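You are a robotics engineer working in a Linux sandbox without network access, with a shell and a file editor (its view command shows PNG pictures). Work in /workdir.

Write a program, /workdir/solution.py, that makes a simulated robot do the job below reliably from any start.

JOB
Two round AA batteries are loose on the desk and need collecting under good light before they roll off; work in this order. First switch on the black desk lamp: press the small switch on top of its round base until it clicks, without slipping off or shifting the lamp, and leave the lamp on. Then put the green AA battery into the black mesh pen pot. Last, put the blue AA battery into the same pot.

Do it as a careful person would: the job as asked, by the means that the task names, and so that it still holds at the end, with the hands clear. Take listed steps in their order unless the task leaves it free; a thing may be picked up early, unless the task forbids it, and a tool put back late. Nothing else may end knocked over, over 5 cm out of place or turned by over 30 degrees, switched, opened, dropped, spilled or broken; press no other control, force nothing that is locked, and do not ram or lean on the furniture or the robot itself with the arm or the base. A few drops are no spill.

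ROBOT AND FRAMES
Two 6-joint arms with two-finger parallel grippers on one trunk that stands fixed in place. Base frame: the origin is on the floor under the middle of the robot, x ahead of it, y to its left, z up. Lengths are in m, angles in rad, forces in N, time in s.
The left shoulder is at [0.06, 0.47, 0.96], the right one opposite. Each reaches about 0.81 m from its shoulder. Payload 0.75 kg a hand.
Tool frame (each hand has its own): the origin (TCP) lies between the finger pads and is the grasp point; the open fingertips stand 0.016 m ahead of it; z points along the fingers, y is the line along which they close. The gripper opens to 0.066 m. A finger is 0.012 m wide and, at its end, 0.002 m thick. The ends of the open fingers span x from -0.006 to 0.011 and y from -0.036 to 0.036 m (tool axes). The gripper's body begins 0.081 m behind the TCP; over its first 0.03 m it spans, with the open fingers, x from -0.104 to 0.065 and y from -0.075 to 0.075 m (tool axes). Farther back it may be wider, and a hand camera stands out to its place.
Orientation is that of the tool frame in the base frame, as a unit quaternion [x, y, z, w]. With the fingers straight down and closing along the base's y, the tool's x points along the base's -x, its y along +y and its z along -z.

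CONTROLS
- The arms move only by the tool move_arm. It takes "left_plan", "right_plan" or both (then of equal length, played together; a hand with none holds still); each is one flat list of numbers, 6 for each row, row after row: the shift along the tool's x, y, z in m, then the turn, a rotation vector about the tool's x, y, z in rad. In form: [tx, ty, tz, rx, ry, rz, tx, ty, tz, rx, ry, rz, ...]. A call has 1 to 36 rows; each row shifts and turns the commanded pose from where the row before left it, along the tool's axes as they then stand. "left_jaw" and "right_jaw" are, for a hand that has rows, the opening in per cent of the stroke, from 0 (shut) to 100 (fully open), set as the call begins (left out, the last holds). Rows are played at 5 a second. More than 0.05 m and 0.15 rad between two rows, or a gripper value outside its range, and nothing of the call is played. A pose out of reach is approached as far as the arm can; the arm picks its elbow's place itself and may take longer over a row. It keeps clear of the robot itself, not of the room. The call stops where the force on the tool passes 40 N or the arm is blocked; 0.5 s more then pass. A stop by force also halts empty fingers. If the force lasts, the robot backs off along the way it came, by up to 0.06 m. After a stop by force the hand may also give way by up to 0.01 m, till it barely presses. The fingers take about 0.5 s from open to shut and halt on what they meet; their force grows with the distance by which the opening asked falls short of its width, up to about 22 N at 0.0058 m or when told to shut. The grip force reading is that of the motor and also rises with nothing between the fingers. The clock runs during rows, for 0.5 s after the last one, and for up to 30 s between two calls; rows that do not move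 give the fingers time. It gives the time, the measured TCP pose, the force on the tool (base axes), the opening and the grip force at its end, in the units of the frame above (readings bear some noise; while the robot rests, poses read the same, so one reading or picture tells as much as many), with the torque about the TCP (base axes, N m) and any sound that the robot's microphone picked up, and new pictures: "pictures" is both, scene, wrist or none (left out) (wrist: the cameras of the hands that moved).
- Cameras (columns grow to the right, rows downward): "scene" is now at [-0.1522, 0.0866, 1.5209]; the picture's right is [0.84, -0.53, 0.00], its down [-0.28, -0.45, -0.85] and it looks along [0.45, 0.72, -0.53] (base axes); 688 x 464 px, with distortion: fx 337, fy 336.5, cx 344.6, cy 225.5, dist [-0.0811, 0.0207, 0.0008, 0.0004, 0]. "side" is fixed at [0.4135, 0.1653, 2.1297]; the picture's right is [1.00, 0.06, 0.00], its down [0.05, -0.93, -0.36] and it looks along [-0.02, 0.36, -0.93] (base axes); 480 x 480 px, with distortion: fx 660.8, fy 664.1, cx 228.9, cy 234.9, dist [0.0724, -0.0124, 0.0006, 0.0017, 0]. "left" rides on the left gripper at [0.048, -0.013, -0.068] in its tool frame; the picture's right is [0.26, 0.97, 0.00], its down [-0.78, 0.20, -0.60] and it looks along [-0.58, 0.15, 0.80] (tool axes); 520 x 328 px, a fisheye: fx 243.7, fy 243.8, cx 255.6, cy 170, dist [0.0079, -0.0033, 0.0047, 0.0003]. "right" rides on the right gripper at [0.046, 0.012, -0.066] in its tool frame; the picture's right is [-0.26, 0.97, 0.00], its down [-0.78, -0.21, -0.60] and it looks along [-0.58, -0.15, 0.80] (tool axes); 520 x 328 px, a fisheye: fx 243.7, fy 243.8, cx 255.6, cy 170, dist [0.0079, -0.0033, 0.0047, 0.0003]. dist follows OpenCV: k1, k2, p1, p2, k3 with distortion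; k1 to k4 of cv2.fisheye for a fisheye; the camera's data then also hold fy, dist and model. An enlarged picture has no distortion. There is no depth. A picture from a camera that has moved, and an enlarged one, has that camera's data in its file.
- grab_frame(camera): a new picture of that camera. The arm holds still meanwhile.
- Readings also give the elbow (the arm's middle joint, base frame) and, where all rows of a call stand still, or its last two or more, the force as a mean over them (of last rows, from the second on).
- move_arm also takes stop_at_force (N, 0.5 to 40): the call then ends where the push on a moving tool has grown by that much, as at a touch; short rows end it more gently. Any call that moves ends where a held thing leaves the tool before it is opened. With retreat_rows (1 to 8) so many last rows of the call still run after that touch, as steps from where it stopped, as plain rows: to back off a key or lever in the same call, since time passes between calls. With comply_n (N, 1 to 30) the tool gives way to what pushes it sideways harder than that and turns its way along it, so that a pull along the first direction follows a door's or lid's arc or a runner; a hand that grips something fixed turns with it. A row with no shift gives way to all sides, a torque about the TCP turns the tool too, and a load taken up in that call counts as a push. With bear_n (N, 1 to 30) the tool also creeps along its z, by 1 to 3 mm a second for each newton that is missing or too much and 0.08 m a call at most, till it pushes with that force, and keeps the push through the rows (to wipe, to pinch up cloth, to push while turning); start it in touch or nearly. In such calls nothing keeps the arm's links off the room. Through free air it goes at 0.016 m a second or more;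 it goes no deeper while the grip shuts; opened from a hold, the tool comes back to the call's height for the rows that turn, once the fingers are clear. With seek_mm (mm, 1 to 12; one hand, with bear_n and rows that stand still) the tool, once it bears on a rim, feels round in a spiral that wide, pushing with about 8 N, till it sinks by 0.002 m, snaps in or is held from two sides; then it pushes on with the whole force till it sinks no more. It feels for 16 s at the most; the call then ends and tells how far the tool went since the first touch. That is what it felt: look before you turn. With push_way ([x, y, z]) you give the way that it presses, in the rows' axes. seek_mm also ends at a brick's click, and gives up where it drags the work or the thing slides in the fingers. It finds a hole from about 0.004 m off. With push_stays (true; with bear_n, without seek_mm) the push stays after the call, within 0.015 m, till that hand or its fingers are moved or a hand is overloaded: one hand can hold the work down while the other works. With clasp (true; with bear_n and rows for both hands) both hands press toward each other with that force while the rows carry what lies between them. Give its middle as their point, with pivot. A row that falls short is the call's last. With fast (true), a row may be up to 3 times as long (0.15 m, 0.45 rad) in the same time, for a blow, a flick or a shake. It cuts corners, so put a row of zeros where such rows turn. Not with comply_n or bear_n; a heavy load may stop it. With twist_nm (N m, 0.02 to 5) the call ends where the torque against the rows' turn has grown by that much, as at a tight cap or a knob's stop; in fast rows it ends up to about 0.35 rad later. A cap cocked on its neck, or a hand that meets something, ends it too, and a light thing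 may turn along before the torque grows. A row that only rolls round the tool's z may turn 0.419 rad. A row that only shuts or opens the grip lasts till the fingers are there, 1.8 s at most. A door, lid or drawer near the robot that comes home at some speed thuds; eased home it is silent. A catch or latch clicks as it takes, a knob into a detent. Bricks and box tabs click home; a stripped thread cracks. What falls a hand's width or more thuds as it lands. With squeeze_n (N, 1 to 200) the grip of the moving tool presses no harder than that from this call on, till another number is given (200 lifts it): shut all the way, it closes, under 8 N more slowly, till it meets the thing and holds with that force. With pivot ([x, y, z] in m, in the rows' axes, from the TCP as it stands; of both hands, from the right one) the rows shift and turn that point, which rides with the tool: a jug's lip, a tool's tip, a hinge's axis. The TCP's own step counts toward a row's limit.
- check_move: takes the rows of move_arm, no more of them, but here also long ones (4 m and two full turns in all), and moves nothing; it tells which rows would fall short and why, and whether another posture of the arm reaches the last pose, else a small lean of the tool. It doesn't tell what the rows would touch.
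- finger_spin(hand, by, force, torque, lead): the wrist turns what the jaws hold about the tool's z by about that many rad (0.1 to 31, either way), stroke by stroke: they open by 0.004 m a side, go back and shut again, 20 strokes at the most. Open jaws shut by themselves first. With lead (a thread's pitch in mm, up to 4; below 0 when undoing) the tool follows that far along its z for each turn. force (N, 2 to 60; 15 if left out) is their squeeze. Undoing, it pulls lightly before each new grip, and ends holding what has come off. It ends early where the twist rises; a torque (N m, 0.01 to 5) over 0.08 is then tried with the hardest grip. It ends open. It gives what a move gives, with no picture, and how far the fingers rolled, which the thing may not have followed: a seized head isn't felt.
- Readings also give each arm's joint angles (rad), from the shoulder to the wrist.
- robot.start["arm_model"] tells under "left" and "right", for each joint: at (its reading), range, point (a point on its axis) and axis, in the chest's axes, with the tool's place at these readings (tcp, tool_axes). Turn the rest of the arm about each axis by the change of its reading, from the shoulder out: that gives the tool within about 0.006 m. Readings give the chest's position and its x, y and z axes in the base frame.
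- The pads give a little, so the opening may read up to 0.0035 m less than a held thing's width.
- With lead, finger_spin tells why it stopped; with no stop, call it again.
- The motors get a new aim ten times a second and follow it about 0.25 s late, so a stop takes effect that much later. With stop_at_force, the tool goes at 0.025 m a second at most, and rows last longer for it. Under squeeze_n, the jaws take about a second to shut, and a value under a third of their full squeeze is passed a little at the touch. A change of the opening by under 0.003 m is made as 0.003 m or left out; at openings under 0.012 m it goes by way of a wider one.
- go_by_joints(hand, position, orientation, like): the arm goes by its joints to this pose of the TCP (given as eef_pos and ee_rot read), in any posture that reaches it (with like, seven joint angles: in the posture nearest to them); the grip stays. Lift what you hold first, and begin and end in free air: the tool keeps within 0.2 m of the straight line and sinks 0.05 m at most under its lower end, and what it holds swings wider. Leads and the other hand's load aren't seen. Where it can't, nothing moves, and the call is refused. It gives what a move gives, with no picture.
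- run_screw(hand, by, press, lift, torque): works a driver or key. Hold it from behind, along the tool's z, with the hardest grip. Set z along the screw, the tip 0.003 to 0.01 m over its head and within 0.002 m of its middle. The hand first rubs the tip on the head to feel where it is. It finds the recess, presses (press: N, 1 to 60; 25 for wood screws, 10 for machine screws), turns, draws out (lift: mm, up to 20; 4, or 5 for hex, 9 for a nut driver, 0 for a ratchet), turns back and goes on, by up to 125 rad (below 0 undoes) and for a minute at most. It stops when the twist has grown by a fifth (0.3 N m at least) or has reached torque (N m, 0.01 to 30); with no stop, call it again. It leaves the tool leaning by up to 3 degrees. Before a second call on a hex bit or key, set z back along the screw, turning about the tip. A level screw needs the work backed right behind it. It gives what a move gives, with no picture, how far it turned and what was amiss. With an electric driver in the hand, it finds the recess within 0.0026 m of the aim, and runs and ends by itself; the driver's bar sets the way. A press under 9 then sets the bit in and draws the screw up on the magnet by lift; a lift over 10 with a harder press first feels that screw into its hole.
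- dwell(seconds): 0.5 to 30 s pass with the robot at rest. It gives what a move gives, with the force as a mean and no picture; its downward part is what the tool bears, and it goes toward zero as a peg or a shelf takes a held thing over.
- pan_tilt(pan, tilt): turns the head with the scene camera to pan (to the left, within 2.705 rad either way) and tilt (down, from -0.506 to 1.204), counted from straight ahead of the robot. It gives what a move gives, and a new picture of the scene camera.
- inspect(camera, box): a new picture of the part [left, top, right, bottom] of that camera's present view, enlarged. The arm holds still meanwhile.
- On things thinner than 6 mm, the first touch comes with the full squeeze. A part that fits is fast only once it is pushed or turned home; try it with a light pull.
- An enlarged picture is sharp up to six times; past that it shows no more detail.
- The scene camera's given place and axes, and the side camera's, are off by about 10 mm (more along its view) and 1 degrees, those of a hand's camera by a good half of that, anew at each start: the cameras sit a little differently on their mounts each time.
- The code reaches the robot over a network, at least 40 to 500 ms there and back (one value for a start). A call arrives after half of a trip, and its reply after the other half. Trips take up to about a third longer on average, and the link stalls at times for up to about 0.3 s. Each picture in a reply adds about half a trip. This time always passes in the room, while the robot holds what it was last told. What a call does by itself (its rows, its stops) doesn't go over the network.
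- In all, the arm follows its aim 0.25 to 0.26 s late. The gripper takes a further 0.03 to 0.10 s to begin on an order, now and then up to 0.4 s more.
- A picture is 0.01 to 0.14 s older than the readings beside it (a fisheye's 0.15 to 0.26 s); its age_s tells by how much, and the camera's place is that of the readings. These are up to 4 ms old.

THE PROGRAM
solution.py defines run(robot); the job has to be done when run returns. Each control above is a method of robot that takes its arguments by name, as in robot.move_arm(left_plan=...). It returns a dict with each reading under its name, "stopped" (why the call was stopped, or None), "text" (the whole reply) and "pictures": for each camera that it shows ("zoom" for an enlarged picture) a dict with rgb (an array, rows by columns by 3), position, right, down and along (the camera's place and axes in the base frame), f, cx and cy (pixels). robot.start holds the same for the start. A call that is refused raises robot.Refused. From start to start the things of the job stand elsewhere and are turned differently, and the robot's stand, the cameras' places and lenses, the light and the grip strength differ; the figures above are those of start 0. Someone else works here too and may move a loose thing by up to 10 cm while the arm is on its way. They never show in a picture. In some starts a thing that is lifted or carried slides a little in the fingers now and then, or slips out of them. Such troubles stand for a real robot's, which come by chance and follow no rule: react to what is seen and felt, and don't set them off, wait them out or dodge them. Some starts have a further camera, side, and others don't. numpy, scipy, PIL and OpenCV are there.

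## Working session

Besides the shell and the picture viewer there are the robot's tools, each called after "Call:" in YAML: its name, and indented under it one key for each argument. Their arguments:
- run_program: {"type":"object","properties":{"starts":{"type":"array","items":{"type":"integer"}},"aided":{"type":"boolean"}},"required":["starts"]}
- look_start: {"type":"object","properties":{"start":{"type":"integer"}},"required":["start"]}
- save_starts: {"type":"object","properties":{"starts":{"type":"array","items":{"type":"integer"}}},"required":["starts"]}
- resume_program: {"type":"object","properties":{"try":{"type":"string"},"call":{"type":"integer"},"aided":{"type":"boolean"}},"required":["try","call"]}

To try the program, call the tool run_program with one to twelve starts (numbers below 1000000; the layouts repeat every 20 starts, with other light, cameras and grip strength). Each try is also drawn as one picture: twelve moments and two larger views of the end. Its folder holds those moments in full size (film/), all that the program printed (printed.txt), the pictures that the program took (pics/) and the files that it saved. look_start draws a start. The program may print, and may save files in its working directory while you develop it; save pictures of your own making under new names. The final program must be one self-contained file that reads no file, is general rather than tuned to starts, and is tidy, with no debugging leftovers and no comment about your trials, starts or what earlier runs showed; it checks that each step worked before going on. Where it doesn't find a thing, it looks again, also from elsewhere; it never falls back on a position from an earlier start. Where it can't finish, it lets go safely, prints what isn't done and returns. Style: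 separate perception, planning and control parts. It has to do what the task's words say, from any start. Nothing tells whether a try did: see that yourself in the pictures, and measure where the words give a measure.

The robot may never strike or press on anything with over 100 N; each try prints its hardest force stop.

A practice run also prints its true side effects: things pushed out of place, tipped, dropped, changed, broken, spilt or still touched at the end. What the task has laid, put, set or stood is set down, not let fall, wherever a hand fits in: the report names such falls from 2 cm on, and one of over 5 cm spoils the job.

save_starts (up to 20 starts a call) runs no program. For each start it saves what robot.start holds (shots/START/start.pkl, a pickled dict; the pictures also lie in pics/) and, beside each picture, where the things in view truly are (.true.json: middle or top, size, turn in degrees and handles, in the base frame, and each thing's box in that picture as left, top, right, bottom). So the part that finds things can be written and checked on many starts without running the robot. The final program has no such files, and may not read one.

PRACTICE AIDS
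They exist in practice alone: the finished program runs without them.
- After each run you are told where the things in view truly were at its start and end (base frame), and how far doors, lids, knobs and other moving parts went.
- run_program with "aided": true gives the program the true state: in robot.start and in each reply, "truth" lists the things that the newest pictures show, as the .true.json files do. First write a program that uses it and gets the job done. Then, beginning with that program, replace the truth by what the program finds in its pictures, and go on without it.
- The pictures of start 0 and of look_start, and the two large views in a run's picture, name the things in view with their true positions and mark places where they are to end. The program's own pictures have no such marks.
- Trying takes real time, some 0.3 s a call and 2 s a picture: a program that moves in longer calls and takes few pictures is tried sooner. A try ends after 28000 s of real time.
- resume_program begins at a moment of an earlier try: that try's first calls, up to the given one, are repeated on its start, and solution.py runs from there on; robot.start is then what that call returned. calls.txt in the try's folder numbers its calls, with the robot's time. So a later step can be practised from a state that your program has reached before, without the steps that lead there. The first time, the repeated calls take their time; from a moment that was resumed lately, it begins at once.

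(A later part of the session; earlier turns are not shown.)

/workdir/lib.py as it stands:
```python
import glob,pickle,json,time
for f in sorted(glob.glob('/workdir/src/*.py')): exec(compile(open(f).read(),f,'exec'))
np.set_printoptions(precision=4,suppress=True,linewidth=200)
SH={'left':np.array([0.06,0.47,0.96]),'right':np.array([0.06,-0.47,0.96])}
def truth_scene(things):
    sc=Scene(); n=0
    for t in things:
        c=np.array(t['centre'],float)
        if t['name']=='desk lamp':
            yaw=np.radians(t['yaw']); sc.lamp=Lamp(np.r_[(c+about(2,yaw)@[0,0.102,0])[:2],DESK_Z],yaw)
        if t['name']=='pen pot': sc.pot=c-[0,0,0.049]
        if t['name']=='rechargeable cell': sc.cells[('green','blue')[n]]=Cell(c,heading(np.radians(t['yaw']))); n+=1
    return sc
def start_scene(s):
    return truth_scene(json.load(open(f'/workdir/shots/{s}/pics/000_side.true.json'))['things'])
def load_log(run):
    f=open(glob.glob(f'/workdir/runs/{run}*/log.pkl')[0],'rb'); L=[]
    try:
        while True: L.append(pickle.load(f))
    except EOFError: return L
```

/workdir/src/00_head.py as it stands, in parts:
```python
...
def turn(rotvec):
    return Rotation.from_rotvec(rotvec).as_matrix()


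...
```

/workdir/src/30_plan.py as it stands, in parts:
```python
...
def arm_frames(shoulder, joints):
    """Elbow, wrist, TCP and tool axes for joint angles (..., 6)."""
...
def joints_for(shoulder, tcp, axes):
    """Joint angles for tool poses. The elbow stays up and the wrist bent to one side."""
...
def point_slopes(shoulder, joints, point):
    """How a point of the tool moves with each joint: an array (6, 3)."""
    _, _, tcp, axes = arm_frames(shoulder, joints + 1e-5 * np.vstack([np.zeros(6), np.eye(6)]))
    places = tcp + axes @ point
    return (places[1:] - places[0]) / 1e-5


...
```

Call:
run_program:
  starts: [111,112,113,114,115,116,117,118,119,120]

```text
start 111: the program ran to its end; ended at 287 s after 165 calls; force stops 0; side effects: none; picture: runs/032_start111/film.png
truly, at the start (base frame, m): desk lamp switch middle [0.467, -0.127, 0.782], slid to -0.0 (shut 0.0, open 0.002); rechargeable cell middle [0.4, 0.035, 0.767], turned 80.0 degrees; pen pot middle [0.52, 0.084, 0.809], turned 69.0 degrees; rechargeable cell middle [0.321, 0.083, 0.767], turned -85.0 degrees; desk lamp middle [0.42, -0.199, 0.988], turned 0.0 degrees; notebook middle [0.56, 0.29, 0.766], turned -2.0 degrees; water bowl middle [0.66, 0.103, 0.786], turned -90.0 degrees
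truly, at the end (base frame, m): desk lamp switch middle [0.467, -0.127, 0.782], slid to -0.0 (shut 0.0, open 0.002); rechargeable cell middle [0.511, 0.073, 0.771], turned 158.0 degrees; pen pot middle [0.521, 0.083, 0.809], turned 69.0 degrees; rechargeable cell middle [0.527, 0.096, 0.771], turned 158.0 degrees
truly, parts that move: desk lamp switch slides from 0 (shut) to 2 (open) mm: -0 at the start, -0 to -0 on the way, -0 at the end; high a piano key turns from 0 (shut) to 4 (open) degrees: -0 at the start, -0 to -0 on the way, -0 at the end; high b piano key turns from 0 (shut) to 4 (open) degrees: -0 at the start, -0 to -0 on the way, -0 at the end; top c piano key turns from 0 (shut) to 4 (open) degrees: -0 at the start, -0 to -0 on the way, -0 at the end; high g piano key turns from 0 (shut) to 4 (open) degrees: -0 at the start, -0 to -0 on the way, -0 at the end; high f piano key turns from 0 (shut) to 4 (open) degrees: -0 at the start, -0 to -0 on the way, -0 at the end; high e piano key turns from 0 (shut) to 4 (open) degrees: -0 at the start, -0 to -0 on the way, -0 at the end; high d piano key turns from 0 (shut) to 4 (open) degrees: -0 at the start, -0 to -0 on the way, -0 at the end
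Trouble: the green battery no longer lies as it did
Done.

start 112: the program ran to its end; ended at 348 s after 161 calls; force stops 0; side effects: none; picture: runs/032_start112/film.png
truly, at the start (base frame, m): desk lamp switch middle [0.467, -0.177, 0.782], slid to -0.0 (shut 0.0, open 0.002); rechargeable cell middle [0.422, 0.126, 0.767], turned -47.0 degrees; pen pot middle [0.514, 0.036, 0.809], turned 157.0 degrees; rechargeable cell middle [0.3, -0.161, 0.767], turned 123.0 degrees; desk lamp middle [0.42, -0.249, 0.988], turned 0.0 degrees; fn key middle [0.7, -0.342, 0.784], slid to -0.0 (shut 0.0, open 0.004); menu key middle [0.707, -0.324, 0.784], slid to -0.0 (shut 0.0, open 0.004); right control key middle [0.693, -0.36, 0.784], slid to -0.0 (shut 0.0, open 0.004); left key middle [0.685, -0.382, 0.784], slid to -0.0 (shut 0.0, open 0.004); down key middle [0.678, -0.4, 0.784], slid to -0.0 (shut 0.0, open 0.004); space key middle [0.727, -0.274, 0.784], slid to -0.0 (shut 0.0, open 0.004); right key middle [0.671, -0.417, 0.784], slid to -0.0 (shut 0.0, open 0.004)
truly, at the end (base frame, m): desk lamp switch middle [0.467, -0.177, 0.782], slid to -0.0 (shut 0.0, open 0.002); rechargeable cell middle [0.513, 0.051, 0.771], turned 5.0 degrees; pen pot middle [0.515, 0.033, 0.809], turned 157.0 degrees; rechargeable cell middle [0.503, 0.019, 0.771], turned 141.0 degrees
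truly, parts that move: desk lamp switch slides from 0 (shut) to 2 (open) mm: -0 at the start, -0 to -0 on the way, -0 at the end; fn key slides from 0 (shut) to 4 (open) mm: -0 at the start, -0 to -0 on the way, -0 at the end; menu key slides from 0 (shut) to 4 (open) mm: -0 at the start, -0 to -0 on the way, -0 at the end; right control key slides from 0 (shut) to 4 (open) mm: -0 at the start, -0 to -0 on the way, -0 at the end; left key slides from 0 (shut) to 4 (open) mm: -0 at the start, -0 to -0 on the way, -0 at the end; down key slides from 0 (shut) to 4 (open) mm: -0 at the start, -0 to -0 on the way, -0 at the end; space key slides from 0 (shut) to 4 (open) mm: -0 at the start, -0 to -0 on the way, -0 at the end; right key slides from 0 (shut) to 4 (open) mm: -0 at the start, -0 to -0 on the way, -0 at the end
Trouble: the pen pot no longer stands where it did
Done.

start 113: the program ran to its end; ended at 330 s after 173 calls; force stops 0; side effects: none; picture: runs/032_start113/film.png
truly, at the start (base frame, m): desk lamp switch middle [0.467, -0.177, 0.782], slid to -0.0 (shut 0.0, open 0.002); rechargeable cell middle [0.294, 0.093, 0.767], turned -21.0 degrees; pen pot middle [0.519, 0.006, 0.809], turned 172.0 degrees; rechargeable cell middle [0.281, -0.073, 0.767], turned -73.0 degrees; desk lamp middle [0.42, -0.249, 0.988], turned 0.0 degrees; notebook middle [0.56, 0.24, 0.766], turned -2.0 degrees
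truly, at the end (base frame, m): desk lamp switch middle [0.467, -0.177, 0.782], slid to -0.0 (shut 0.0, open 0.002); rechargeable cell middle [0.518, 0.022, 0.771], turned -3.0 degrees; pen pot middle [0.52, 0.005, 0.809], turned 172.0 degrees; rechargeable cell middle [0.533, -0.008, 0.771], turned -134.0 degrees
truly, parts that move: desk lamp switch slides from 0 (shut) to 2 (open) mm: -0 at the start, -0 to -0 on the way, -0 at the end; right control key slides from 0 (shut) to 4 (open) mm: -0 at the start, -0 to -0 on the way, -0 at the end; left key slides from 0 (shut) to 4 (open) mm: -0 at the start, -0 to -0 on the way, -0 at the end; fn key slides from 0 (shut) to 4 (open) mm: -0 at the start, -0 to -0 on the way, -0 at the end; down key slides from 0 (shut) to 4 (open) mm: -0 at the start, -0 to -0 on the way, -0 at the end; menu key slides from 0 (shut) to 4 (open) mm: -0 at the start, -0 to -0 on the way, -0 at the end; right key slides from 0 (shut) to 4 (open) mm: -0 at the start, -0 to -0 on the way, -0 at the end; space key slides from 0 (shut) to 4 (open) mm: -0 at the start, -0 to -0 on the way, -0 at the end
Trouble: the pen pot no longer stands where it did
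Trouble: the pen pot no longer stands where it did
Done.

start 114: the program ran to its end; ended at 321 s after 146 calls; force stops 0; side effects: none; picture: runs/032_start114/film.png
truly, at the start (base frame, m): desk lamp switch middle [0.467, -0.177, 0.782], slid to -0.0 (shut 0.0, open 0.002); rechargeable cell middle [0.302, -0.007, 0.767], turned -3.0 degrees; pen pot middle [0.466, 0.017, 0.809], turned 134.0 degrees; rechargeable cell middle [0.282, 0.077, 0.767], turned 44.0 degrees; desk lamp middle [0.42, -0.249, 0.988], turned 0.0 degrees; notebook middle [0.56, 0.24, 0.766], turned -2.0 degrees
truly, at the end (base frame, m): desk lamp switch middle [0.467, -0.177, 0.782], slid to -0.0 (shut 0.0, open 0.002); rechargeable cell middle [0.479, 0.018, 0.771], turned 104.0 degrees; pen pot middle [0.466, 0.016, 0.809], turned 134.0 degrees; rechargeable cell middle [0.451, 0.012, 0.771], turned -67.0 degrees
truly, parts that move: desk lamp switch slides from 0 (shut) to 2 (open) mm: -0 at the start, -0 to -0 on the way, -0 at the end; right control key slides from 0 (shut) to 4 (open) mm: -0 at the start, -0 to -0 on the way, -0 at the end; left key slides from 0 (shut) to 4 (open) mm: -0 at the start, -0 to -0 on the way, -0 at the end; fn key slides from 0 (shut) to 4 (open) mm: -0 at the start, -0 to -0 on the way, -0 at the end; down key slides from 0 (shut) to 4 (open) mm: -0 at the start, -0 to -0 on the way, -0 at the end; menu key slides from 0 (shut) to 4 (open) mm: -0 at the start, -0 to -0 on the way, -0 at the end; right key slides from 0 (shut) to 4 (open) mm: -0 at the start, -0 to -0 on the way, -0 at the end; space key slides from 0 (shut) to 4 (open) mm: -0 at the start, -0 to -0 on the way, -0 at the end
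Done.

start 115: the program ran to its end; ended at 309 s after 165 calls; force stops 0; side effects: none; picture: runs/032_start115/film.png
truly, at the start (base frame, m): desk lamp switch middle [0.517, -0.177, 0.782], slid to -0.0 (shut 0.0, open 0.002); rechargeable cell middle [0.357, 0.067, 0.767], turned -86.0 degrees; pen pot middle [0.555, 0.069, 0.809], turned 144.0 degrees; rechargeable cell middle [0.362, 0.001, 0.767], turned -69.0 degrees; desk lamp middle [0.47, -0.249, 0.988], turned 0.0 degrees; notebook middle [0.61, 0.24, 0.766], turned -2.0 degrees
truly, at the end (base frame, m): desk lamp switch middle [0.517, -0.177, 0.782], slid to -0.0 (shut 0.0, open 0.002); rechargeable cell middle [0.546, 0.053, 0.771], turned 130.0 degrees; pen pot middle [0.558, 0.066, 0.809], turned 142.0 degrees; rechargeable cell middle [0.57, 0.074, 0.771], turned 123.0 degrees
truly, parts that move: desk lamp switch slides from 0 (shut) to 2 (open) mm: -0 at the start, -0 to -0 on the way, -0 at the end; right control key slides from 0 (shut) to 4 (open) mm: -0 at the start, -0 to -0 on the way, -0 at the end; left key slides from 0 (shut) to 4 (open) mm: -0 at the start, -0 to -0 on the way, -0 at the end; fn key slides from 0 (shut) to 4 (open) mm: -0 at the start, -0 to -0 on the way, -0 at the end; down key slides from 0 (shut) to 4 (open) mm: -0 at the start, -0 to -0 on the way, -0 at the end; menu key slides from 0 (shut) to 4 (open) mm: -0 at the start, -0 to -0 on the way, -0 at the end; right key slides from 0 (shut) to 4 (open) mm: -0 at the start, -0 to -0 on the way, -0 at the end; space key slides from 0 (shut) to 4 (open) mm: -0 at the start, -0 to -0 on the way, -0 at the end
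Trouble: the blue battery no longer lies as it did
Done.

start 116: the program ran to its end; ended at 280 s after 143 calls; force stops 0; side effects: none; picture: runs/032_start116/film.png
truly, at the start (base frame, m): desk lamp switch middle [0.467, -0.077, 0.782], slid to -0.0 (shut 0.0, open 0.002); rechargeable cell middle [0.313, 0.153, 0.767], turned 68.0 degrees; pen pot middle [0.454, 0.115, 0.809], turned -90.0 degrees; rechargeable cell middle [0.282, -0.062, 0.767], turned -97.0 degrees; desk lamp middle [0.42, -0.15, 0.988], turned 0.0 degrees; notebook middle [0.56, 0.34, 0.766], turned -2.0 degrees; water bowl middle [0.66, 0.153, 0.786], turned -90.0 degrees
truly, at the end (base frame, m): desk lamp switch middle [0.467, -0.077, 0.782], slid to -0.0 (shut 0.0, open 0.002); rechargeable cell middle [0.466, 0.119, 0.771], turned 99.0 degrees; pen pot middle [0.453, 0.114, 0.809], turned -90.0 degrees; rechargeable cell middle [0.451, 0.117, 0.771], turned 98.0 degrees
truly, parts that move: desk lamp switch slides from 0 (shut) to 2 (open) mm: -0 at the start, -0 to -0 on the way, -0 at the end; fn key slides from 0 (shut) to 4 (open) mm: -0 at the start, -0 to -0 on the way, -0 at the end; menu key slides from 0 (shut) to 4 (open) mm: -0 at the start, -0 to -0 on the way, -0 at the end; right control key slides from 0 (shut) to 4 (open) mm: -0 at the start, -0 to -0 on the way, -0 at the end; left key slides from 0 (shut) to 4 (open) mm: -0 at the start, -0 to -0 on the way, -0 at the end; down key slides from 0 (shut) to 4 (open) mm: -0 at the start, -0 to -0 on the way, -0 at the end; space key slides from 0 (shut) to 4 (open) mm: -0 at the start, -0 to -0 on the way, -0 at the end; right key slides from 0 (shut) to 4 (open) mm: -0 at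 the start, -0 to -0 on the way, -0 at the end
Done.

start 117: the program ran to its end; ended at 251 s after 145 calls; force stops 0; side effects: none; picture: runs/032_start117/film.png
truly, at the start (base frame, m): desk lamp switch middle [0.517, -0.177, 0.782], slid to -0.0 (shut 0.0, open 0.002); rechargeable cell middle [0.352, 0.025, 0.767], turned 145.0 degrees; pen pot middle [0.534, 0.054, 0.809], turned -83.0 degrees; rechargeable cell middle [0.44, 0.01, 0.767], turned -103.0 degrees; desk lamp middle [0.47, -0.249, 0.988], turned 0.0 degrees; notebook middle [0.61, 0.24, 0.766], turned -2.0 degrees
truly, at the end (base frame, m): desk lamp switch middle [0.517, -0.177, 0.782], slid to -0.0 (shut 0.0, open 0.002); rechargeable cell middle [0.541, 0.037, 0.771], turned 19.0 degrees; pen pot middle [0.534, 0.054, 0.809], turned -83.0 degrees; rechargeable cell middle [0.541, 0.06, 0.771], turned 4.0 degrees
truly, parts that move: desk lamp switch slides from 0 (shut) to 2 (open) mm: -0 at the start, -0 to -0 on the way, -0 at the end; right control key slides from 0 (shut) to 4 (open) mm: -0 at the start, -0 to -0 on the way, -0 at the end; fn key slides from 0 (shut) to 4 (open) mm: -0 at the start, -0 to -0 on the way, -0 at the end; left key slides from 0 (shut) to 4 (open) mm: -0 at the start, -0 to -0 on the way, -0 at the end; menu key slides from 0 (shut) to 4 (open) mm: -0 at the start, -0 to -0 on the way, -0 at the end; down key slides from 0 (shut) to 4 (open) mm: -0 at the start, -0 to -0 on the way, -0 at the end; right key slides from 0 (shut) to 4 (open) mm: -0 at the start, -0 to -0 on the way, -0 at the end; space key slides from 0 (shut) to 4 (open) mm: -0 at the start, -0 to -0 on the way, -0 at the end
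Done.

start 118: the program ran to its end; ended at 335 s after 162 calls; force stops 0; side effects: none; picture: runs/032_start118/film.png
truly, at the start (base frame, m): desk lamp switch middle [0.517, -0.177, 0.782], slid to -0.0 (shut 0.0, open 0.002); rechargeable cell middle [0.378, 0.153, 0.767], turned 74.0 degrees; pen pot middle [0.482, 0.057, 0.809], turned 23.0 degrees; rechargeable cell middle [0.358, 0.056, 0.767], turned -120.0 degrees; desk lamp middle [0.47, -0.249, 0.988], turned 0.0 degrees; notebook middle [0.61, 0.24, 0.766], turned -2.0 degrees
truly, at the end (base frame, m): desk lamp switch middle [0.517, -0.177, 0.782], slid to -0.0 (shut 0.0, open 0.002); rechargeable cell middle [0.475, 0.047, 0.771], turned 127.0 degrees; pen pot middle [0.482, 0.057, 0.809], turned 23.0 degrees; rechargeable cell middle [0.485, 0.075, 0.771], turned 171.0 degrees
truly, parts that move: desk lamp switch slides from 0 (shut) to 2 (open) mm: -0 at the start, -0 to -0 on the way, -0 at the end; right control key slides from 0 (shut) to 4 (open) mm: -0 at the start, -0 to -0 on the way, -0 at the end; fn key slides from 0 (shut) to 4 (open) mm: -0 at the start, -0 to -0 on the way, -0 at the end; left key slides from 0 (shut) to 4 (open) mm: -0 at the start, -0 to -0 on the way, -0 at the end; menu key slides from 0 (shut) to 4 (open) mm: -0 at the start, -0 to -0 on the way, -0 at the end; down key slides from 0 (shut) to 4 (open) mm: -0 at the start, -0 to -0 on the way, -0 at the end; right key slides from 0 (shut) to 4 (open) mm: -0 at the start, -0 to -0 on the way, -0 at the end; space key slides from 0 (shut) to 4 (open) mm: -0 at the start, -0 to -0 on the way, -0 at the end
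Trouble: the green battery no longer lies as it did
Done.

start 119: the program ran to its end; ended at 293 s after 145 calls; force stops 0; side effects: none; picture: runs/032_start119/film.png
truly, at the start (base frame, m): desk lamp switch middle [0.467, -0.177, 0.782], slid to -0.0 (shut 0.0, open 0.002); rechargeable cell middle [0.337, 0.02, 0.767], turned 66.0 degrees; pen pot middle [0.432, 0.064, 0.809], turned -130.0 degrees; rechargeable cell middle [0.282, -0.095, 0.767], turned -105.0 degrees; desk lamp middle [0.42, -0.249, 0.988], turned 0.0 degrees; notebook middle [0.56, 0.24, 0.766], turned -2.0 degrees
truly, at the end (base frame, m): desk lamp switch middle [0.467, -0.177, 0.782], slid to -0.0 (shut 0.0, open 0.002); rechargeable cell middle [0.422, 0.057, 0.771], turned 96.0 degrees; pen pot middle [0.432, 0.064, 0.809], turned -130.0 degrees; rechargeable cell middle [0.438, 0.064, 0.771], turned 92.0 degrees
truly, parts that move: desk lamp switch slides from 0 (shut) to 2 (open) mm: -0 at the start, -0 to -0 on the way, -0 at the end; right control key slides from 0 (shut) to 4 (open) mm: -0 at the start, -0 to -0 on the way, -0 at the end; fn key slides from 0 (shut) to 4 (open) mm: -0 at the start, -0 to -0 on the way, -0 at the end; left key slides from 0 (shut) to 4 (open) mm: -0 at the start, -0 to -0 on the way, -0 at the end; menu key slides from 0 (shut) to 4 (open) mm: -0 at the start, -0 to -0 on the way, -0 at the end; down key slides from 0 (shut) to 4 (open) mm: -0 at the start, -0 to -0 on the way, -0 at the end; right key slides from 0 (shut) to 4 (open) mm: -0 at the start, -0 to -0 on the way, -0 at the end; space key slides from 0 (shut) to 4 (open) mm: -0 at the start, -0 to -0 on the way, -0 at the end
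Done.

start 120: the program ran to its end; ended at 280 s after 160 calls; force stops 1, the hardest at 40 N; side effects: none; picture: runs/032_start120/film.png
truly, at the start (base frame, m): desk lamp switch middle [0.632, 0.594, 0.782], slid to -0.0 (shut 0.0, open 0.002); rechargeable cell middle [0.265, 0.822, 0.767], turned 158.0 degrees; pen pot middle [0.479, 0.771, 0.809], turned 79.0 degrees; rechargeable cell middle [0.411, 0.555, 0.767], turned 103.0 degrees
truly, at the end (base frame, m): desk lamp switch middle [0.612, 0.594, 0.782], slid to -0.0 (shut 0.0, open 0.002); rechargeable cell middle [0.481, 0.788, 0.771], turned 168.0 degrees; pen pot middle [0.478, 0.771, 0.809], turned 79.0 degrees; rechargeable cell middle [0.478, 0.753, 0.771], turned 178.0 degrees
truly, parts that move: desk lamp switch slides from 0 (shut) to 2 (open) mm: -0 at the start, -0 to -0 on the way, -0 at the end; space key slides from 0 (shut) to 4 (open) mm: -0 at the start, -0 to -0 on the way, -0 at the end; enter key slides from 0 (shut) to 4 (open) mm: -0 at the start, -0 to -0 on the way, -0 at the end; opt key slides from 0 (shut) to 4 (open) mm: -0 at the start, -0 to -0 on the way, -0 at the end; alt key slides from 0 (shut) to 4 (open) mm: -0 at the start, -0 to -0 on the way, -0 at the end; sys key slides from 0 (shut) to 4 (open) mm: -0 at the start, -0 to -0 on the way, -0 at the end; backspace key slides from 0 (shut) to 4 (open) mm: -0 at the start, -0 to -0 on the way, -0 at the end; right control key slides from 0 (shut) to 4 (open) mm: -0 at the start, -0 to -0 on the way, -0 at the end
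Trouble: the left arm was stopped: stopped in row 6 (left hand): the force on the tool passed its limit at 40 N (the readings are from after the stop); the commanded pose is now the measured one
Trouble: the green battery no longer lies as it did
Done.
```

```bash
cd /workdir && grep -n -m1 -B32 -A25 "Trouble" runs/032_start120/debug.txt | cut -c1-210; cat t26.py
```

```text
8-lamp 0.92 0.77 1.56 0.83
9-    warmth -0.02
10-  pot [0.4755 0.7677 0.76  ] 0.47 0.58
11-    in pot green 0
12-    in pot blue 0
13-    green [ 0.5 -1.  -0. ] misfit 0.2
14-    shine [ 99. 266.]
15-    blue [ 0.7 -3.1 -0. ] misfit 0.2
16-    shine [ 98. 309.]
17-SURVEY 21 Lamp(foot=array([0.5777, 0.5801, 0.76  ]), yaw=np.float64(0.8028514559173916)) [0.4755 0.7677 0.76  ] {'green': Cell(middle=array([0.2649, 0.821 , 0.7671]), axis=array([ 0.9228, -0.3852, -0.    ]))
18-APPROACH the lamp's switch left [-0.06  1.    1.04  0.92  1.17 -0.64] 0.0 0.03
19-      travel 23 [ 0.6 -1.4 -0.7] bias [ 1. -1.  2.  4.  1. -4.]
20-      grip 0.0659 [-20.2, 2.8, 3.1]
21-      grip 0.0 [-13.6, 2.9, 3.2]
22-    mount [ 0.0435 -0.0027 -0.0499] 0.71
23-      grip 0.0 [-12.0, 1.9, 3.2]
24-  GLANCE 29
25-  pot [0.4756 0.7676 0.76  ] 0.39 0.4
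26-    green [ 0.3 -0.7 -0. ] misfit 0.2
27-    shine [ 99. 266.]
28-    blue [ 0.2 -3.3 -0. ] misfit 0.2
29-    shine [ 94. 308.]
30-    button [ -7.4   1.9 -19.3] 0.92
31-      offsets [-0.6 -1.  -0.5  1.5  0.5  0.1] tcp moved [ 4.3 -2.6 15.9]
32-      slide 34 [ 0.7 -0.8  0.7] bias [ 4. -3.  6.  4. -5. -5.] [-25.6, -0.2, 6.1] 
33-    button [-1.2  1.9  5. ] 0.93
34-      offsets [-1.  -0.4 -0.4  2.6  0.3 -0.7] tcp moved [ 0.7 -3.1 -4.6]
35-      slide 36 [-1.8 -0.7 -4.3] bias [ 5. -4. -2.  2.  0.  1.] [29.0, -2.0, -9.1] 
36-    button [-2.3 -2.5  3. ] 0.84
37-      offsets [-0.9 -0.1 -0.5  2.7 -0.1 -0.6] tcp moved [ 1.2  1.3 -2. ]
38-      press 6 [-2.   0.8 -0.3] [33.1, -1.0, -10.4] click
39-      slide 39 [ -9.1   1.1 -30.5] bias [  2. -52.  -2.   8.   6.   4.] [31.6, -0.5, -19.1] 
40:Trouble: the left arm was stopped: stopped in row 6 (left hand): the force on the tool passed its limit at 40 N (the readings are from after the stop); the commanded pose is now the measured one
41-      travel 42 [-9.2  0.9  2.5] bias [-2. 21. -6. -2.  2. -2.]
42-foot 1.87
43-lamp 0.91 0.72 1.64 0.79
44-    warmth 0.213
45-  pot [0.4755 0.7677 0.76  ] 0.49 0.58
46-    in pot green 0
47-    in pot blue 0
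48-    green [ 0.2 -0.6 -0. ] misfit 0.2
49-    shine [100. 264.]
50-    blue [-0.  -4.2 -0. ] misfit 0.2
51-    shine [ 99. 310.]
52-SURVEY 51 Lamp(foot=array([0.5608, 0.5699, 0.7599]), yaw=np.float64(0.9948376736367679)) [0.4755 0.7677 0.76  ] {'green': Cell(middle=array([0.2649, 0.8212, 0.7671]), axis=array([ 0.9255, -0.3788, -0.    ]))
53-APPROACH the green battery left [ 1.23  0.53  1.88 -0.44  0.8  -1.2 ] 0.042 0.156
54-      travel 52 [-0.7 -1.4  5. ] bias [ -7.  16.  -7.  19.  -1. -23.]
55-      grip 0.0425 [-0.2, -5.0, 2.3]
56-  GLANCE 54
57-  pot [0.4755 0.7677 0.76  ] 0.48 0.58
58-    green [-0.  -4.1 -0. ] misfit 4.1
59-    green [  1.4 260.2   0. ] misfit 5.4
60-    green [ 0.8 -3.4  0. ] misfit 7.3
61-    green [147.6  49.2  -0. ] misfit 6.2
62-    green [   1.8 -273.7   -0. ] misfit 4.1
63-    blue [-163.   -20.6   -0. ] misfit 0.3
64-    blue [-0.7 -5.   0. ] misfit 0.2
65-    shine [ 95. 310.]
from lib import *
import sys
L=load_log(sys.argv[1]); a,b=int(sys.argv[2]),int(sys.argv[3]); side=sys.argv[4]
for i in range(a,b+1):
    n,k,r=L[i]
    if n!='move_arm': continue
    rows=np.array(k[side+'_plan']).reshape(-1,6)
    print(i,r['clock'],'rows',len(rows),'sum',(rows.sum(0)*1000).round(1))
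    print('   pos',r[side+'_eef_pos'],'F',r[side+'_force'],'T',r[side+'_ft_torque'],'J',r[side+'_joint angles'],r.get('heard'),r['stopped'])
    print('   ',[(t['name'],np.round(t['centre'],4),t.get('now')) for t in r.get('truth',[]) if 'lamp' in t['name']])
print(L[b][2]['text'][:900])
```

View /workdir/runs/032_start120/film.png

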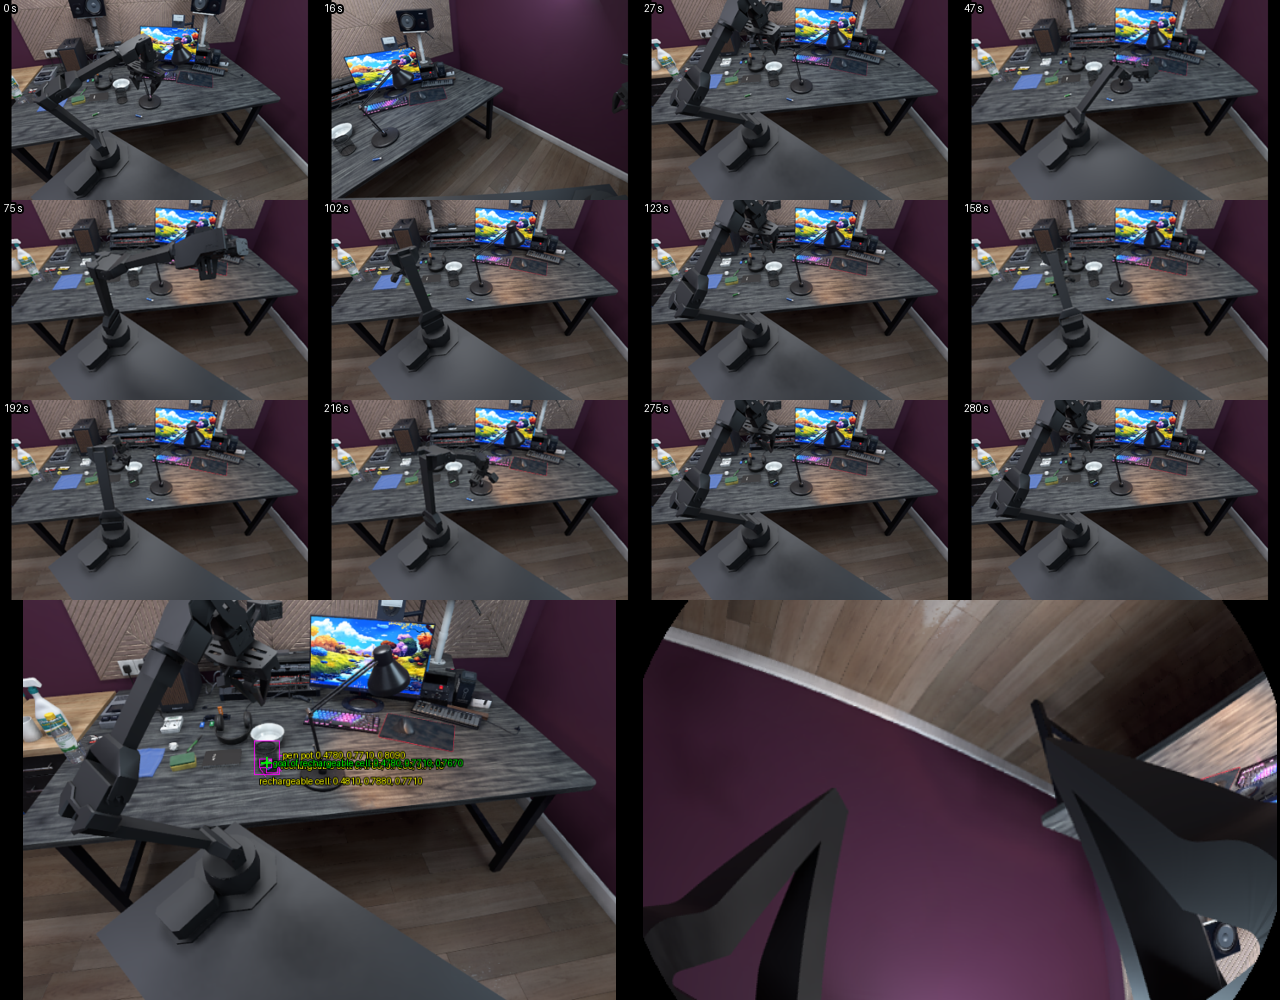

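```bash
cd /workdir && python3 t26.py 032_start120 33 42 left | grep -v "^    \[\]" | cut -c1-260; python3 - <<'E'
import os; os.chdir('/workdir')
from lib import *
L=load_log('032_start120')
for i in (38,39,40):
    n,k,r=L[i]
    print(i); print((np.array(k['left_plan']).reshape(-1,6)*1000).round(1)); print(r['text'][:300])
E
```

```text
34 56.8 rows 13 sum [-8.2 19.2 89.7 13.7 28.9  4. ]
   pos [0.6391, 0.5852, 0.8124] F [-25.6, -0.2, 6.1] T [0.13, 0.19, 0.29] J [0.049, 1.002, 0.0, 0.984, -0.867, 1.223, 0.571] None None
36 58.8 rows 5 sum [  4.9   9.2  -4.1  20.2  -7.2 -37.3]
   pos [0.6276, 0.5877, 0.7963] F [29.0, -2.0, -9.1] T [0.01, 0.23, 0.27] J [0.04, 0.984, 0.0, 1.066, -0.867, 1.175, 0.621] None None
38 62.6 rows 14 sum [ 2.  -0.9  0.1 -0.8  1.6  6.9]
   pos [0.6262, 0.5878, 0.7884] F [33.1, -1.0, -10.4] T [0.21, 0.07, 0.19] J [0.038, 1.0, 0.0, 1.061, -0.859, 1.171, 0.618] click None
39 65.0 rows 9 sum [ -2.7  14.5 -16.8   5.8  11.9   7.7]
   pos [0.6171, 0.5885, 0.7884] F [31.6, -0.5, -19.1] T [-0.07, -0.43, -0.29] J [0.035, 0.991, 0.0, 1.072, -0.834, 1.199, 0.578] None None
40 66.8 rows 13 sum [ -2.8 -14.8 -98.1  20.4   1.2   0.7]
   pos [0.6124, 0.5673, 0.795] F [15.5, -0.8, -1.3] T [-0.04, 0.23, 0.19] J [0.075, 0.986, 0.0, 1.059, -0.815, 1.265, 0.564] None stopped in row 6 (left hand): the force on the tool passed its limit at 40 N (the readings are from after the stop); the commanded
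41 75.3 rows 36 sum [ 119.7   24.6 -674.1  153.  -729.8  650. ]
   pos [0.3047, 0.2302, 1.2298] F [5.7, -18.2, 12.6] T [0.23, 0.06, 0.25] J [1.19, 0.024, 0.0, 1.162, -0.862, 1.995, -0.007] None None
42 79.6 rows 18 sum [ 193.4  156.6    7.8  609.    -7.4 -830.6]
   pos [0.2093, 0.4646, 1.2445] F [5.3, -2.8, 14.0] T [0.07, 0.38, 0.1] J [-0.021, -0.681, 0.0, 1.517, 0.047, 1.95, -0.016] None None
clock: 79.6
left_eef_pos: [0.2093, 0.4646, 1.2445]
left_ee_rot: [0.009, 0.984, -0.016, 0.178]
left_force: [5.3, -2.8, 14.0]
left_mean force: [5.15, -2.99, 13.82]
left_ft_torque: [0.07, 0.38, 0.1]
left_grip_width: 0.0
left_grasp_force: 18.1
left_joint angles: [-0.021, -0.681, 0.0, 1.517, 0.047, 1.95, -0.016]
left_elbow: [-0.0829, 0.4671, 1.2298]
right_eef_pos: [0.2151, -0.4682, 1.2478]
right_ee_rot: [0.001, 0.985, 0.001, 0.174]
right_force: [-0.7, -0.4, -0.4]
right_mean force: [-0.12, -1.1, 0.35]
right_ft_torque: [0.05, 0.09, 0.06]
right_grip_width: 0.0659
right_grasp_force: 0.0
right_joint angles: [0.016, -0.654, 0.0, 1.491, -0.003, 1.958, 0.014]
right_elbow: [-0.0751, -0.472, 1.234]
left joints allow a turn about the tool's z of: [2.967, -2.967]
chest position: [0.0001, -0.0, 0.96]
chest axes: [[1.0, 0.0, 0.0], [0.0, 1.0, 0.0], [0.0, 0.0, 1.0]]
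head pan, tilt: [0.644, 0.778]
stops so fa
38
[[  9.2 -12.8  14.3  -6.2  22.2  20. ]
 [  0.4  -1.9   1.7  -1.6   1.3  -1.7]
 [  0.4  -1.8   1.5  -2.8   0.9  -0.8]
 [  0.4  -1.9   1.5  -2.5   1.   -1. ]
 [  2.9  -3.7   1.9   9.8   9.1  -1.3]
 [  2.9  -3.6   1.9   9.7   9.1  -1.4]
 [  2.4  -3.    1.6   8.1   7.6  -1.2]
 [  1.4  -1.8   1.    4.8   4.6  -0.8]
 [  0.    0.    0.    0.    0.    0. ]
 [ -6.7   8.3  -4.6 -22.6 -21.4   3.4]
 [-10.1  15.8 -15.7  -4.1 -28.5 -12.5]
 [ -0.4   1.9  -1.7   1.6  -1.3   1.6]
 [ -0.5   1.7  -1.6   2.7  -1.6   1.2]
 [ -0.4   1.8  -1.6   2.4  -1.5   1.3]]
clock: 62.6
left_eef_pos: [0.6262, 0.5878, 0.7884]
left_ee_rot: [-0.088, 0.921, 0.369, 0.083]
left_force: [33.1, -1.0, -10.4]
left_ft_torque: [0.21, 0.07, 0.19]
left_grip_width: 0.0
left_grasp_force: 17.9
left_joint angles: [0.038, 1.0, 0.0, 1.061, -0.859, 1.171, 0.618]
left_elbow: [0.3441, 0.4591, 
39
[[ 4.3 -5.1  5.1  1.8 12.8  8.3]
 [-1.1  3.3 -3.6  0.3 -0.2  0.2]
 [-1.1  3.1 -3.7  1.7  0.3 -0.9]
 [-1.2  3.3 -3.6  0.7 -0.1 -0.2]
 [-1.2  3.3 -3.6  0.4 -0.2  0.1]
 [-1.1  3.3 -3.6  0.3 -0.2  0.2]
 [-1.3  3.4 -3.7  0.4 -0.6 -0.1]
 [ 0.   0.   0.   0.   0.   0. ]
 [ 0.   0.   0.   0.   0.   0. ]]
clock: 65.0
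left_eef_pos: [0.6171, 0.5885, 0.7884]
left_ee_rot: [-0.081, 0.925, 0.367, 0.059]
left_force: [31.6, -0.5, -19.1]
left_mean force: [30.56, 0.22, -19.94]
left_ft_torque: [-0.07, -0.43, -0.29]
left_grip_width: 0.0
left_grasp_force: 18.2
left_joint angles: [0.035, 0.991, 0.0, 1.072, -0.834,
40
[[  0.4  -0.6  -0.    2.9   1.8  -1.3]
 [ -0.1  -1.5  -9.7   1.5   0.5   0.6]
 [ -0.8  -1.2 -10.1   2.   -1.3  -1.1]
 [ -1.1  -1.1 -10.3   2.2  -1.8  -1.6]
 [ -0.5  -1.3 -10.    1.9  -0.6  -0.4]
 [ -0.1  -1.5  -9.7   1.7   0.5   0.7]
 [ -0.1  -1.5  -9.7   1.7   0.4   0.7]
 [ -0.1  -1.5  -9.7   1.7   0.4   0.7]
 [ -0.1  -1.5  -9.7   1.7   0.4   0.8]
 [ -0.1  -1.5  -9.7   1.7   0.4   0.8]
 [ -0.1  -1.5  -9.7   1.7   0.4   0.8]
 [  0.    0.    0.    0.    0.    0. ]
 [  0.    0.    0.    0.    0.    0. ]]
clock: 66.8
left_eef_pos: [0.6124, 0.5673, 0.795]
left_ee_rot: [-0.076, 0.924, 0.372, 0.042]
left_force: [15.5, -0.8, -1.3]
left_ft_torque: [-0.04, 0.23, 0.19]
left_grip_width: 0.0
left_grasp_force: 17.5
left_joint angles: [0.075, 0.986, 0.0, 1.059, -0.815, 1.265, 0.564]
left_elbow: [0.3421, 0.4491,
```

```bash
cd /workdir && for d in runs/02[3-9]_start0 runs/0[23]*_start{20,40,60,80,100}; do [ -f $d/debug.txt ] && { echo $d; grep -m1 "APPROACH the lamp" $d/debug.txt; grep -m1 -B4 -A3 "press " $d/debug.txt | grep -v "offsets\|button" | cut -c1-150; }; done; cat lib.py | head -60
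```

```text
runs/023_start0
APPROACH the lamp's switch left [-0.05  1.    1.04  0.92  1.17 -0.64] 0.0 0.03
      slide 40 [-2.7  1.7 -1.4] bias [  2. -12.  14.   6.  -8.  -8.] [29.0, -0.9, -9.0] 
      slide 42 [-2.2  1.4 -1.2] bias [ 0. -7. -3.  6. -1.  3.] [-18.9, 1.5, 2.6] 
      press 6 [ 0.6 -0.  10. ] [27.1, -1.1, -8.8] click
      slide 44 [-2.   0.3 -3.5] bias [  0. -14.   6.   6.  -6.  -2.] [7.5, 0.6, -8.5] 
      slide 45 [ 1.  -0.5  2.3] bias [ -0. -12.   7.   8.  -4.  -1.] [7.0, -0.2, -7.2] 
      travel 46 [ 0.6 -1.6 -4.4] bias [ 20.   2. -11.  -8.   6.   6.]
runs/026_start20
APPROACH the lamp's switch left [-0.06  1.01  1.02  0.91  1.18 -0.63] 0.0 0.03
      slide 36 [-1.3 -0.8 -2.7] bias [ 3. -6.  4.  4. -1. -1.] [26.8, -1.8, -9.4] 
      press 6 [-1.5  1.4  7.8] [28.6, -1.4, -9.4] click
      slide 39 [-1.8 -0.2 -2.5] bias [ 3. -8.  4.  6. -2. -5.] [9.6, 0.2, -9.3] 
      slide 40 [-0.1  1.9  0.8] bias [ 1. -7.  1. -1. -2. -3.] [0.0, 1.8, -7.7] 
      travel 41 [ 1.8 -0.9 -1.9] bias [ 22.  -5.  -2. -15.   2.  11.]
runs/027_start40
APPROACH the lamp's switch left [-0.06  1.01  1.04  0.92  1.18 -0.64] 0.0 0.03
      slide 36 [-1.9  0.3 -4.6] bias [ 1. -5.  0.  4.  3. -2.] [28.1, -2.2, -8.6] 
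      press 6 [-2.8  0.7  8.1] [10.8, 0.0, -9.2] click
      slide 39 [-1.3  0.3 -2.6] bias [ 1. -8.  0.  3.  3. -3.] [12.0, 0.1, -8.7] 
      slide 40 [0.1 0.9 2.1] bias [-0. -6.  0.  2.  2.  0.] [7.0, -0.2, -9.0] 
      travel 41 [ 2.   0.5 -2.9] bias [ 5. -4. -5. -7.  4. -2.]
import glob,pickle,json,time
for f in sorted(glob.glob('/workdir/src/*.py')): exec(compile(open(f).read(),f,'exec'))
np.set_printoptions(precision=4,suppress=True,linewidth=200)
SH={'left':np.array([0.06,0.47,0.96]),'right':np.array([0.06,-0.47,0.96])}
def truth_scene(things):
    sc=Scene(); n=0
    for t in things:
        c=np.array(t['centre'],float)
        if t['name']=='desk lamp':
            yaw=np.radians(t['yaw']); sc.lamp=Lamp(np.r_[(c+about(2,yaw)@[0,0.102,0])[:2],DESK_Z],yaw)
        if t['name']=='pen pot': sc.pot=c-[0,0,0.049]
        if t['name']=='rechargeable cell': sc.cells[('green','blue')[n]]=Cell(c,heading(np.radians(t['yaw']))); n+=1
    return sc
def start_scene(s):
    return truth_scene(json.load(open(f'/workdir/shots/{s}/pics/000_side.true.json'))['things'])
def load_log(run):
    f=open(glob.glob(f'/workdir/runs/{run}*/log.pkl')[0],'rb'); L=[]
    try:
        while True: L.append(pickle.load(f))
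    except EOFError: return L
```

```bash
cd /workdir && cat > t71.py <<'E'
from lib import *
import sys
def track(run,side):
    L=load_log(run); r=L[0][2]
    p=np.array(r[side+'_eef_pos']); R=Rotation.from_quat(r[side+'_ee_rot']).as_matrix()
    out={}
    for i,(n,k,r) in enumerate(L):
        if n=='move_arm' and side+'_plan' in k:
            for row in np.array(k[side+'_plan']).reshape(-1,6):
                p=p+R@row[:3]; R=R@turn(row[3:])
            q=joints_for(SH[side],np.array(r[side+'_eef_pos']),Rotation.from_quat(r[side+'_ee_rot']).as_matrix())
            out[i]=(joints_for(SH[side],p,R),q,r)
            if r['stopped']: p=np.array(r[side+'_eef_pos']); R=Rotation.from_quat(r[side+'_ee_rot']).as_matrix()
    return out
if __name__=='__main__':
    run,a,b,side=sys.argv[1],int(sys.argv[2]),int(sys.argv[3]),sys.argv[4]
    for i,(aim,q,r) in track(run,side).items():
        if a<=i<=b:
            F,T=np.array(r[side+'_force']),np.array(r[side+'_ft_torque'])
            _,_,_,ax=arm_frames(SH[side],q+1e-5*np.vstack([np.zeros(6),np.eye(6)]))
            W=Rotation.from_matrix(ax[1:]@ax[0].T).as_rotvec()/1e-5
            tau=point_slopes(SH[side],q,[0,0,0])@F+W@T
            print(i,'q',q.round(3),'lag',((aim-q)*1000).round(),'tau',tau.round(1),F)
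E
python3 t71.py 032_start120 23 42 left; echo; python3 t71.py 026_start20 23 41 left; echo;  python3 t71.py 027_start40 23 41 left
```

```text
23 q [-0.195  0.883  1.066  0.857  1.33  -0.642] lag [  3.   0.  -3.  12.  -2. -10.] tau [ 3.1  0.7  5.2 -1.1  5.1  0. ] [-24.    3.4   3.7]
24 q [-0.195  0.884  1.063  0.857  1.331 -0.641] lag [  3.  -1.   0.  12.  -3. -11.] tau [ 2.6  0.6  4.3 -1.   4.3 -0. ] [-20.2   2.8   3.1]
26 q [-0.195  0.884  1.062  0.857  1.331 -0.643] lag [ 3. -1.  1. 12. -3. -9.] tau [ 2.3 -0.3  2.6 -0.4  2.9 -0. ] [-13.6   2.9   3.2]
28 q [-0.194  0.885  1.061  0.857  1.331 -0.643] lag [  2.  -2.   2.  11.  -3. -10.] tau [ 1.6 -0.4  2.2 -0.4  2.5  0. ] [-12.    1.9   3.2]
34 q [-0.049  1.     0.986  0.869  1.221 -0.573] lag [ 6. -4.  3. 10. -9. -5.] tau [ 3.1  0.5  5.1 -0.9  5.3 -0.1] [-25.6  -0.2   6.1]
36 q [-0.04   0.985  1.066  0.867  1.174 -0.622] lag [  7. -45.   1.   7.   1.  -1.] tau [-4.3  0.6 -5.4  0.5 -5.5 -0. ] [29.  -2.  -9.1]
38 q [-0.038  0.999  1.063  0.86   1.169 -0.62 ] lag [  4. -59.  10.  15.   4.  -1.] tau [-4.3  0.2 -6.4  1.  -6.3 -0.1] [ 33.1  -1.  -10.4]
39 q [-0.035  0.989  1.076  0.834  1.196 -0.579] lag [  0. -93.  -1.  16.  11.   4.] tau [-4.3  4.7 -4.3 -0.1 -7.2 -0.1] [ 31.6  -0.5 -19.1]
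40 q [-0.075  0.986  1.06   0.815  1.264 -0.566] lag [ -96. -170.  -55.  -33.  130.   18.] tau [-1.8 -1.6 -3.8  0.7 -2.7  0. ] [15.5 -0.8 -1.3]
41 q [-1.191  0.024  1.165  0.862  1.992  0.006] lag [ 33. -21. -13. -33.  -8.  17.] tau [-2.8  1.4 -3.4  0.6 -3.4 -0. ] [  5.7 -18.2  12.6]
42 q [ 0.019 -0.683  1.519 -0.045  1.948  0.014] lag [-2. 19. -5. -5. -0. -1.] tau [-0.3 -0.2 -3.6 -0.5 -1.6 -0.1] [ 5.3 -2.8 14. ]

23 q [-0.193  0.898  1.036  0.854  1.339 -0.629] lag [  2.  -3.   9.  13.  -6. -15.] tau [ 2.5  0.2  4.  -0.8  4.3  0. ] [-19.9   2.6   3.8]
24 q [-0.193  0.898  1.037  0.855  1.337 -0.63 ] lag [  2.  -2.   8.  12.  -4. -14.] tau [ 2.5  0.2  3.7 -0.7  3.9  0. ] [-17.9   2.8   3.4]
26 q [-0.192  0.899  1.036  0.855  1.338 -0.63 ] lag [  1.  -3.   9.  12.  -5. -15.] tau [ 2.2  0.1  3.1 -0.6  3.3 -0. ] [-15.7   2.6   2.9]
28 q [-0.192  0.9    1.034  0.855  1.337 -0.629] lag [  1.  -5.  11.  12.  -4. -16.] tau [ 1.9 -0.1  2.4 -0.4  2.6 -0. ] [-12.3   2.4   2.7]
34 q [-0.044  1.011  0.968  0.866  1.228 -0.57 ] lag [ 3. -3.  9. 14. -8. -5.] tau [ 2.7  0.6  4.8 -0.7  5.1  0.1] [-24.4  -0.6   5.7]
36 q [-0.042  0.993  1.048  0.867  1.188 -0.609] lag [  5. -43.   9.   8.  -1.  -4.] tau [-4.   1.2 -4.6  0.5 -5.1  0. ] [26.8 -1.8 -9.4]
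38 q [-0.038  0.995  1.05   0.865  1.186 -0.612] lag [  1. -46.  11.  12.   2.   1.] tau [-3.9  0.8 -5.2  0.5 -5.5 -0. ] [28.6 -1.4 -9.4]
39 q [-0.038  0.956  1.056  0.849  1.213 -0.573] lag [  1. -46.   9.  12.   2.  -7.] tau [-1.3  3.5 -0.2 -0.4 -2.5 -0. ] [ 9.6  0.2 -9.3]
40 q [-0.174  0.896  1.054  0.813  1.351 -0.61 ] lag [ -1. -44.  -5.   0.   2.  -7.] tau [ 0.7  4.   1.9 -0.7 -0.6  0. ] [ 0.   1.8 -7.7]
41 q [-0.007 -0.64   1.512 -0.03   1.956 -0.007] lag [-12.  -5.   2.   3.   6. -10.] tau [ 0.5 -0.2 -3.9  0.6 -2.5  0. ] [ 7.5  2.6 12.4]

23 q [-0.197  0.888  1.052  0.859  1.333 -0.647] lag [ 5.  1.  5. 11. -3. -3.] tau [ 1.8 -1.1  1.8 -0.2  2.7 -0. ] [-11.6   2.    4.5]
24 q [-0.197  0.889  1.052  0.859  1.333 -0.646] lag [ 5.  0.  5. 11. -3. -3.] tau [ 1.5 -0.7  1.9 -0.3  2.5 -0. ] [-11.5   1.7   3.7]
26 q [-0.196  0.889  1.051  0.856  1.333 -0.643] lag [ 5. -0.  6. 14. -3. -7.] tau [ 2.6  0.5  3.7 -0.5  3.5  0. ] [-17.7   3.6   2.3]
28 q [-0.196  0.892  1.047  0.857  1.334 -0.642] lag [ 4. -3. 10. 12. -4. -8.] tau [ 2.1  0.3  3.  -0.4  2.8  0. ] [-14.6   2.9   2.1]
34 q [-0.048  0.999  0.982  0.861  1.231 -0.564] lag [ 4. -2.  3. 13. -6. -6.] tau [ 3.2  1.   5.3 -0.8  5.2  0.1] [-25.8   0.3   5.1]
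36 q [-0.039  0.99   1.057  0.865  1.181 -0.615] lag [  3. -44.   5.  15.   4.  -8.] tau [-4.3  0.5 -5.2  0.5 -5.4 -0. ] [28.1 -2.2 -8.6]
38 q [-0.039  0.99   1.061  0.869  1.184 -0.618] lag [  3. -45.   6.   6.   3.   1.] tau [-1.5  3.2 -0.7 -0.3 -2.7  0. ] [10.8  0.  -9.2]
39 q [-0.039  0.952  1.067  0.857  1.208 -0.585] lag [  2. -47.   4.   9.   8.  -3.] tau [-1.7  2.9 -1.1 -0.2 -2.9  0. ] [12.   0.1 -8.7]
40 q [-0.175  0.894  1.055  0.813  1.349 -0.62 ] lag [ -2. -43.  -5.   5.   6.  -4.] tau [-0.7  4.   0.5 -0.6 -1.9  0.1] [ 7.  -0.2 -9. ]
41 q [ 0.01  -0.639  1.515 -0.035  1.949  0.006] lag [-34.  -5.  -2.  13.   8. -32.] tau [-0.3 -0.  -3.  -0.3 -2.1 -0.1] [ 6.4 -2.4  9.1]
```

```bash
cd /workdir && sed -n 34,42p runs/032_start120/calls.txt | cut -c1-150; cp solution.py sol_dbg_032.py; cat > solution.py <<'E'
import numpy as np
def run(robot):
    r=robot.start
    print(r['left_eef_pos'],r['left_force'],r.get('heard'))
    for t in r.get('truth',[]):
        if 'lamp' in t['name']: print(t)
    r=robot.grab_frame(camera='left')
    for t in r.get('truth',[]):
        if 'lamp' in t['name']: print(t)
    robot.inspect(camera='left',box=[180,60,340,200])
    robot.inspect(camera='scene',box=[280,130,400,220])
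    try: robot.inspect(camera='side',box=[250,100,450,300])
    except Exception as e: print(e)
E
```

```text
34 56.8 s move_arm
35 57.0 s grab_frame
36 58.8 s move_arm
37 59.0 s grab_frame
38 62.6 s move_arm
39 65.0 s move_arm
40 66.8 s move_arm
41 75.3 s move_arm
42 79.6 s move_arm
```

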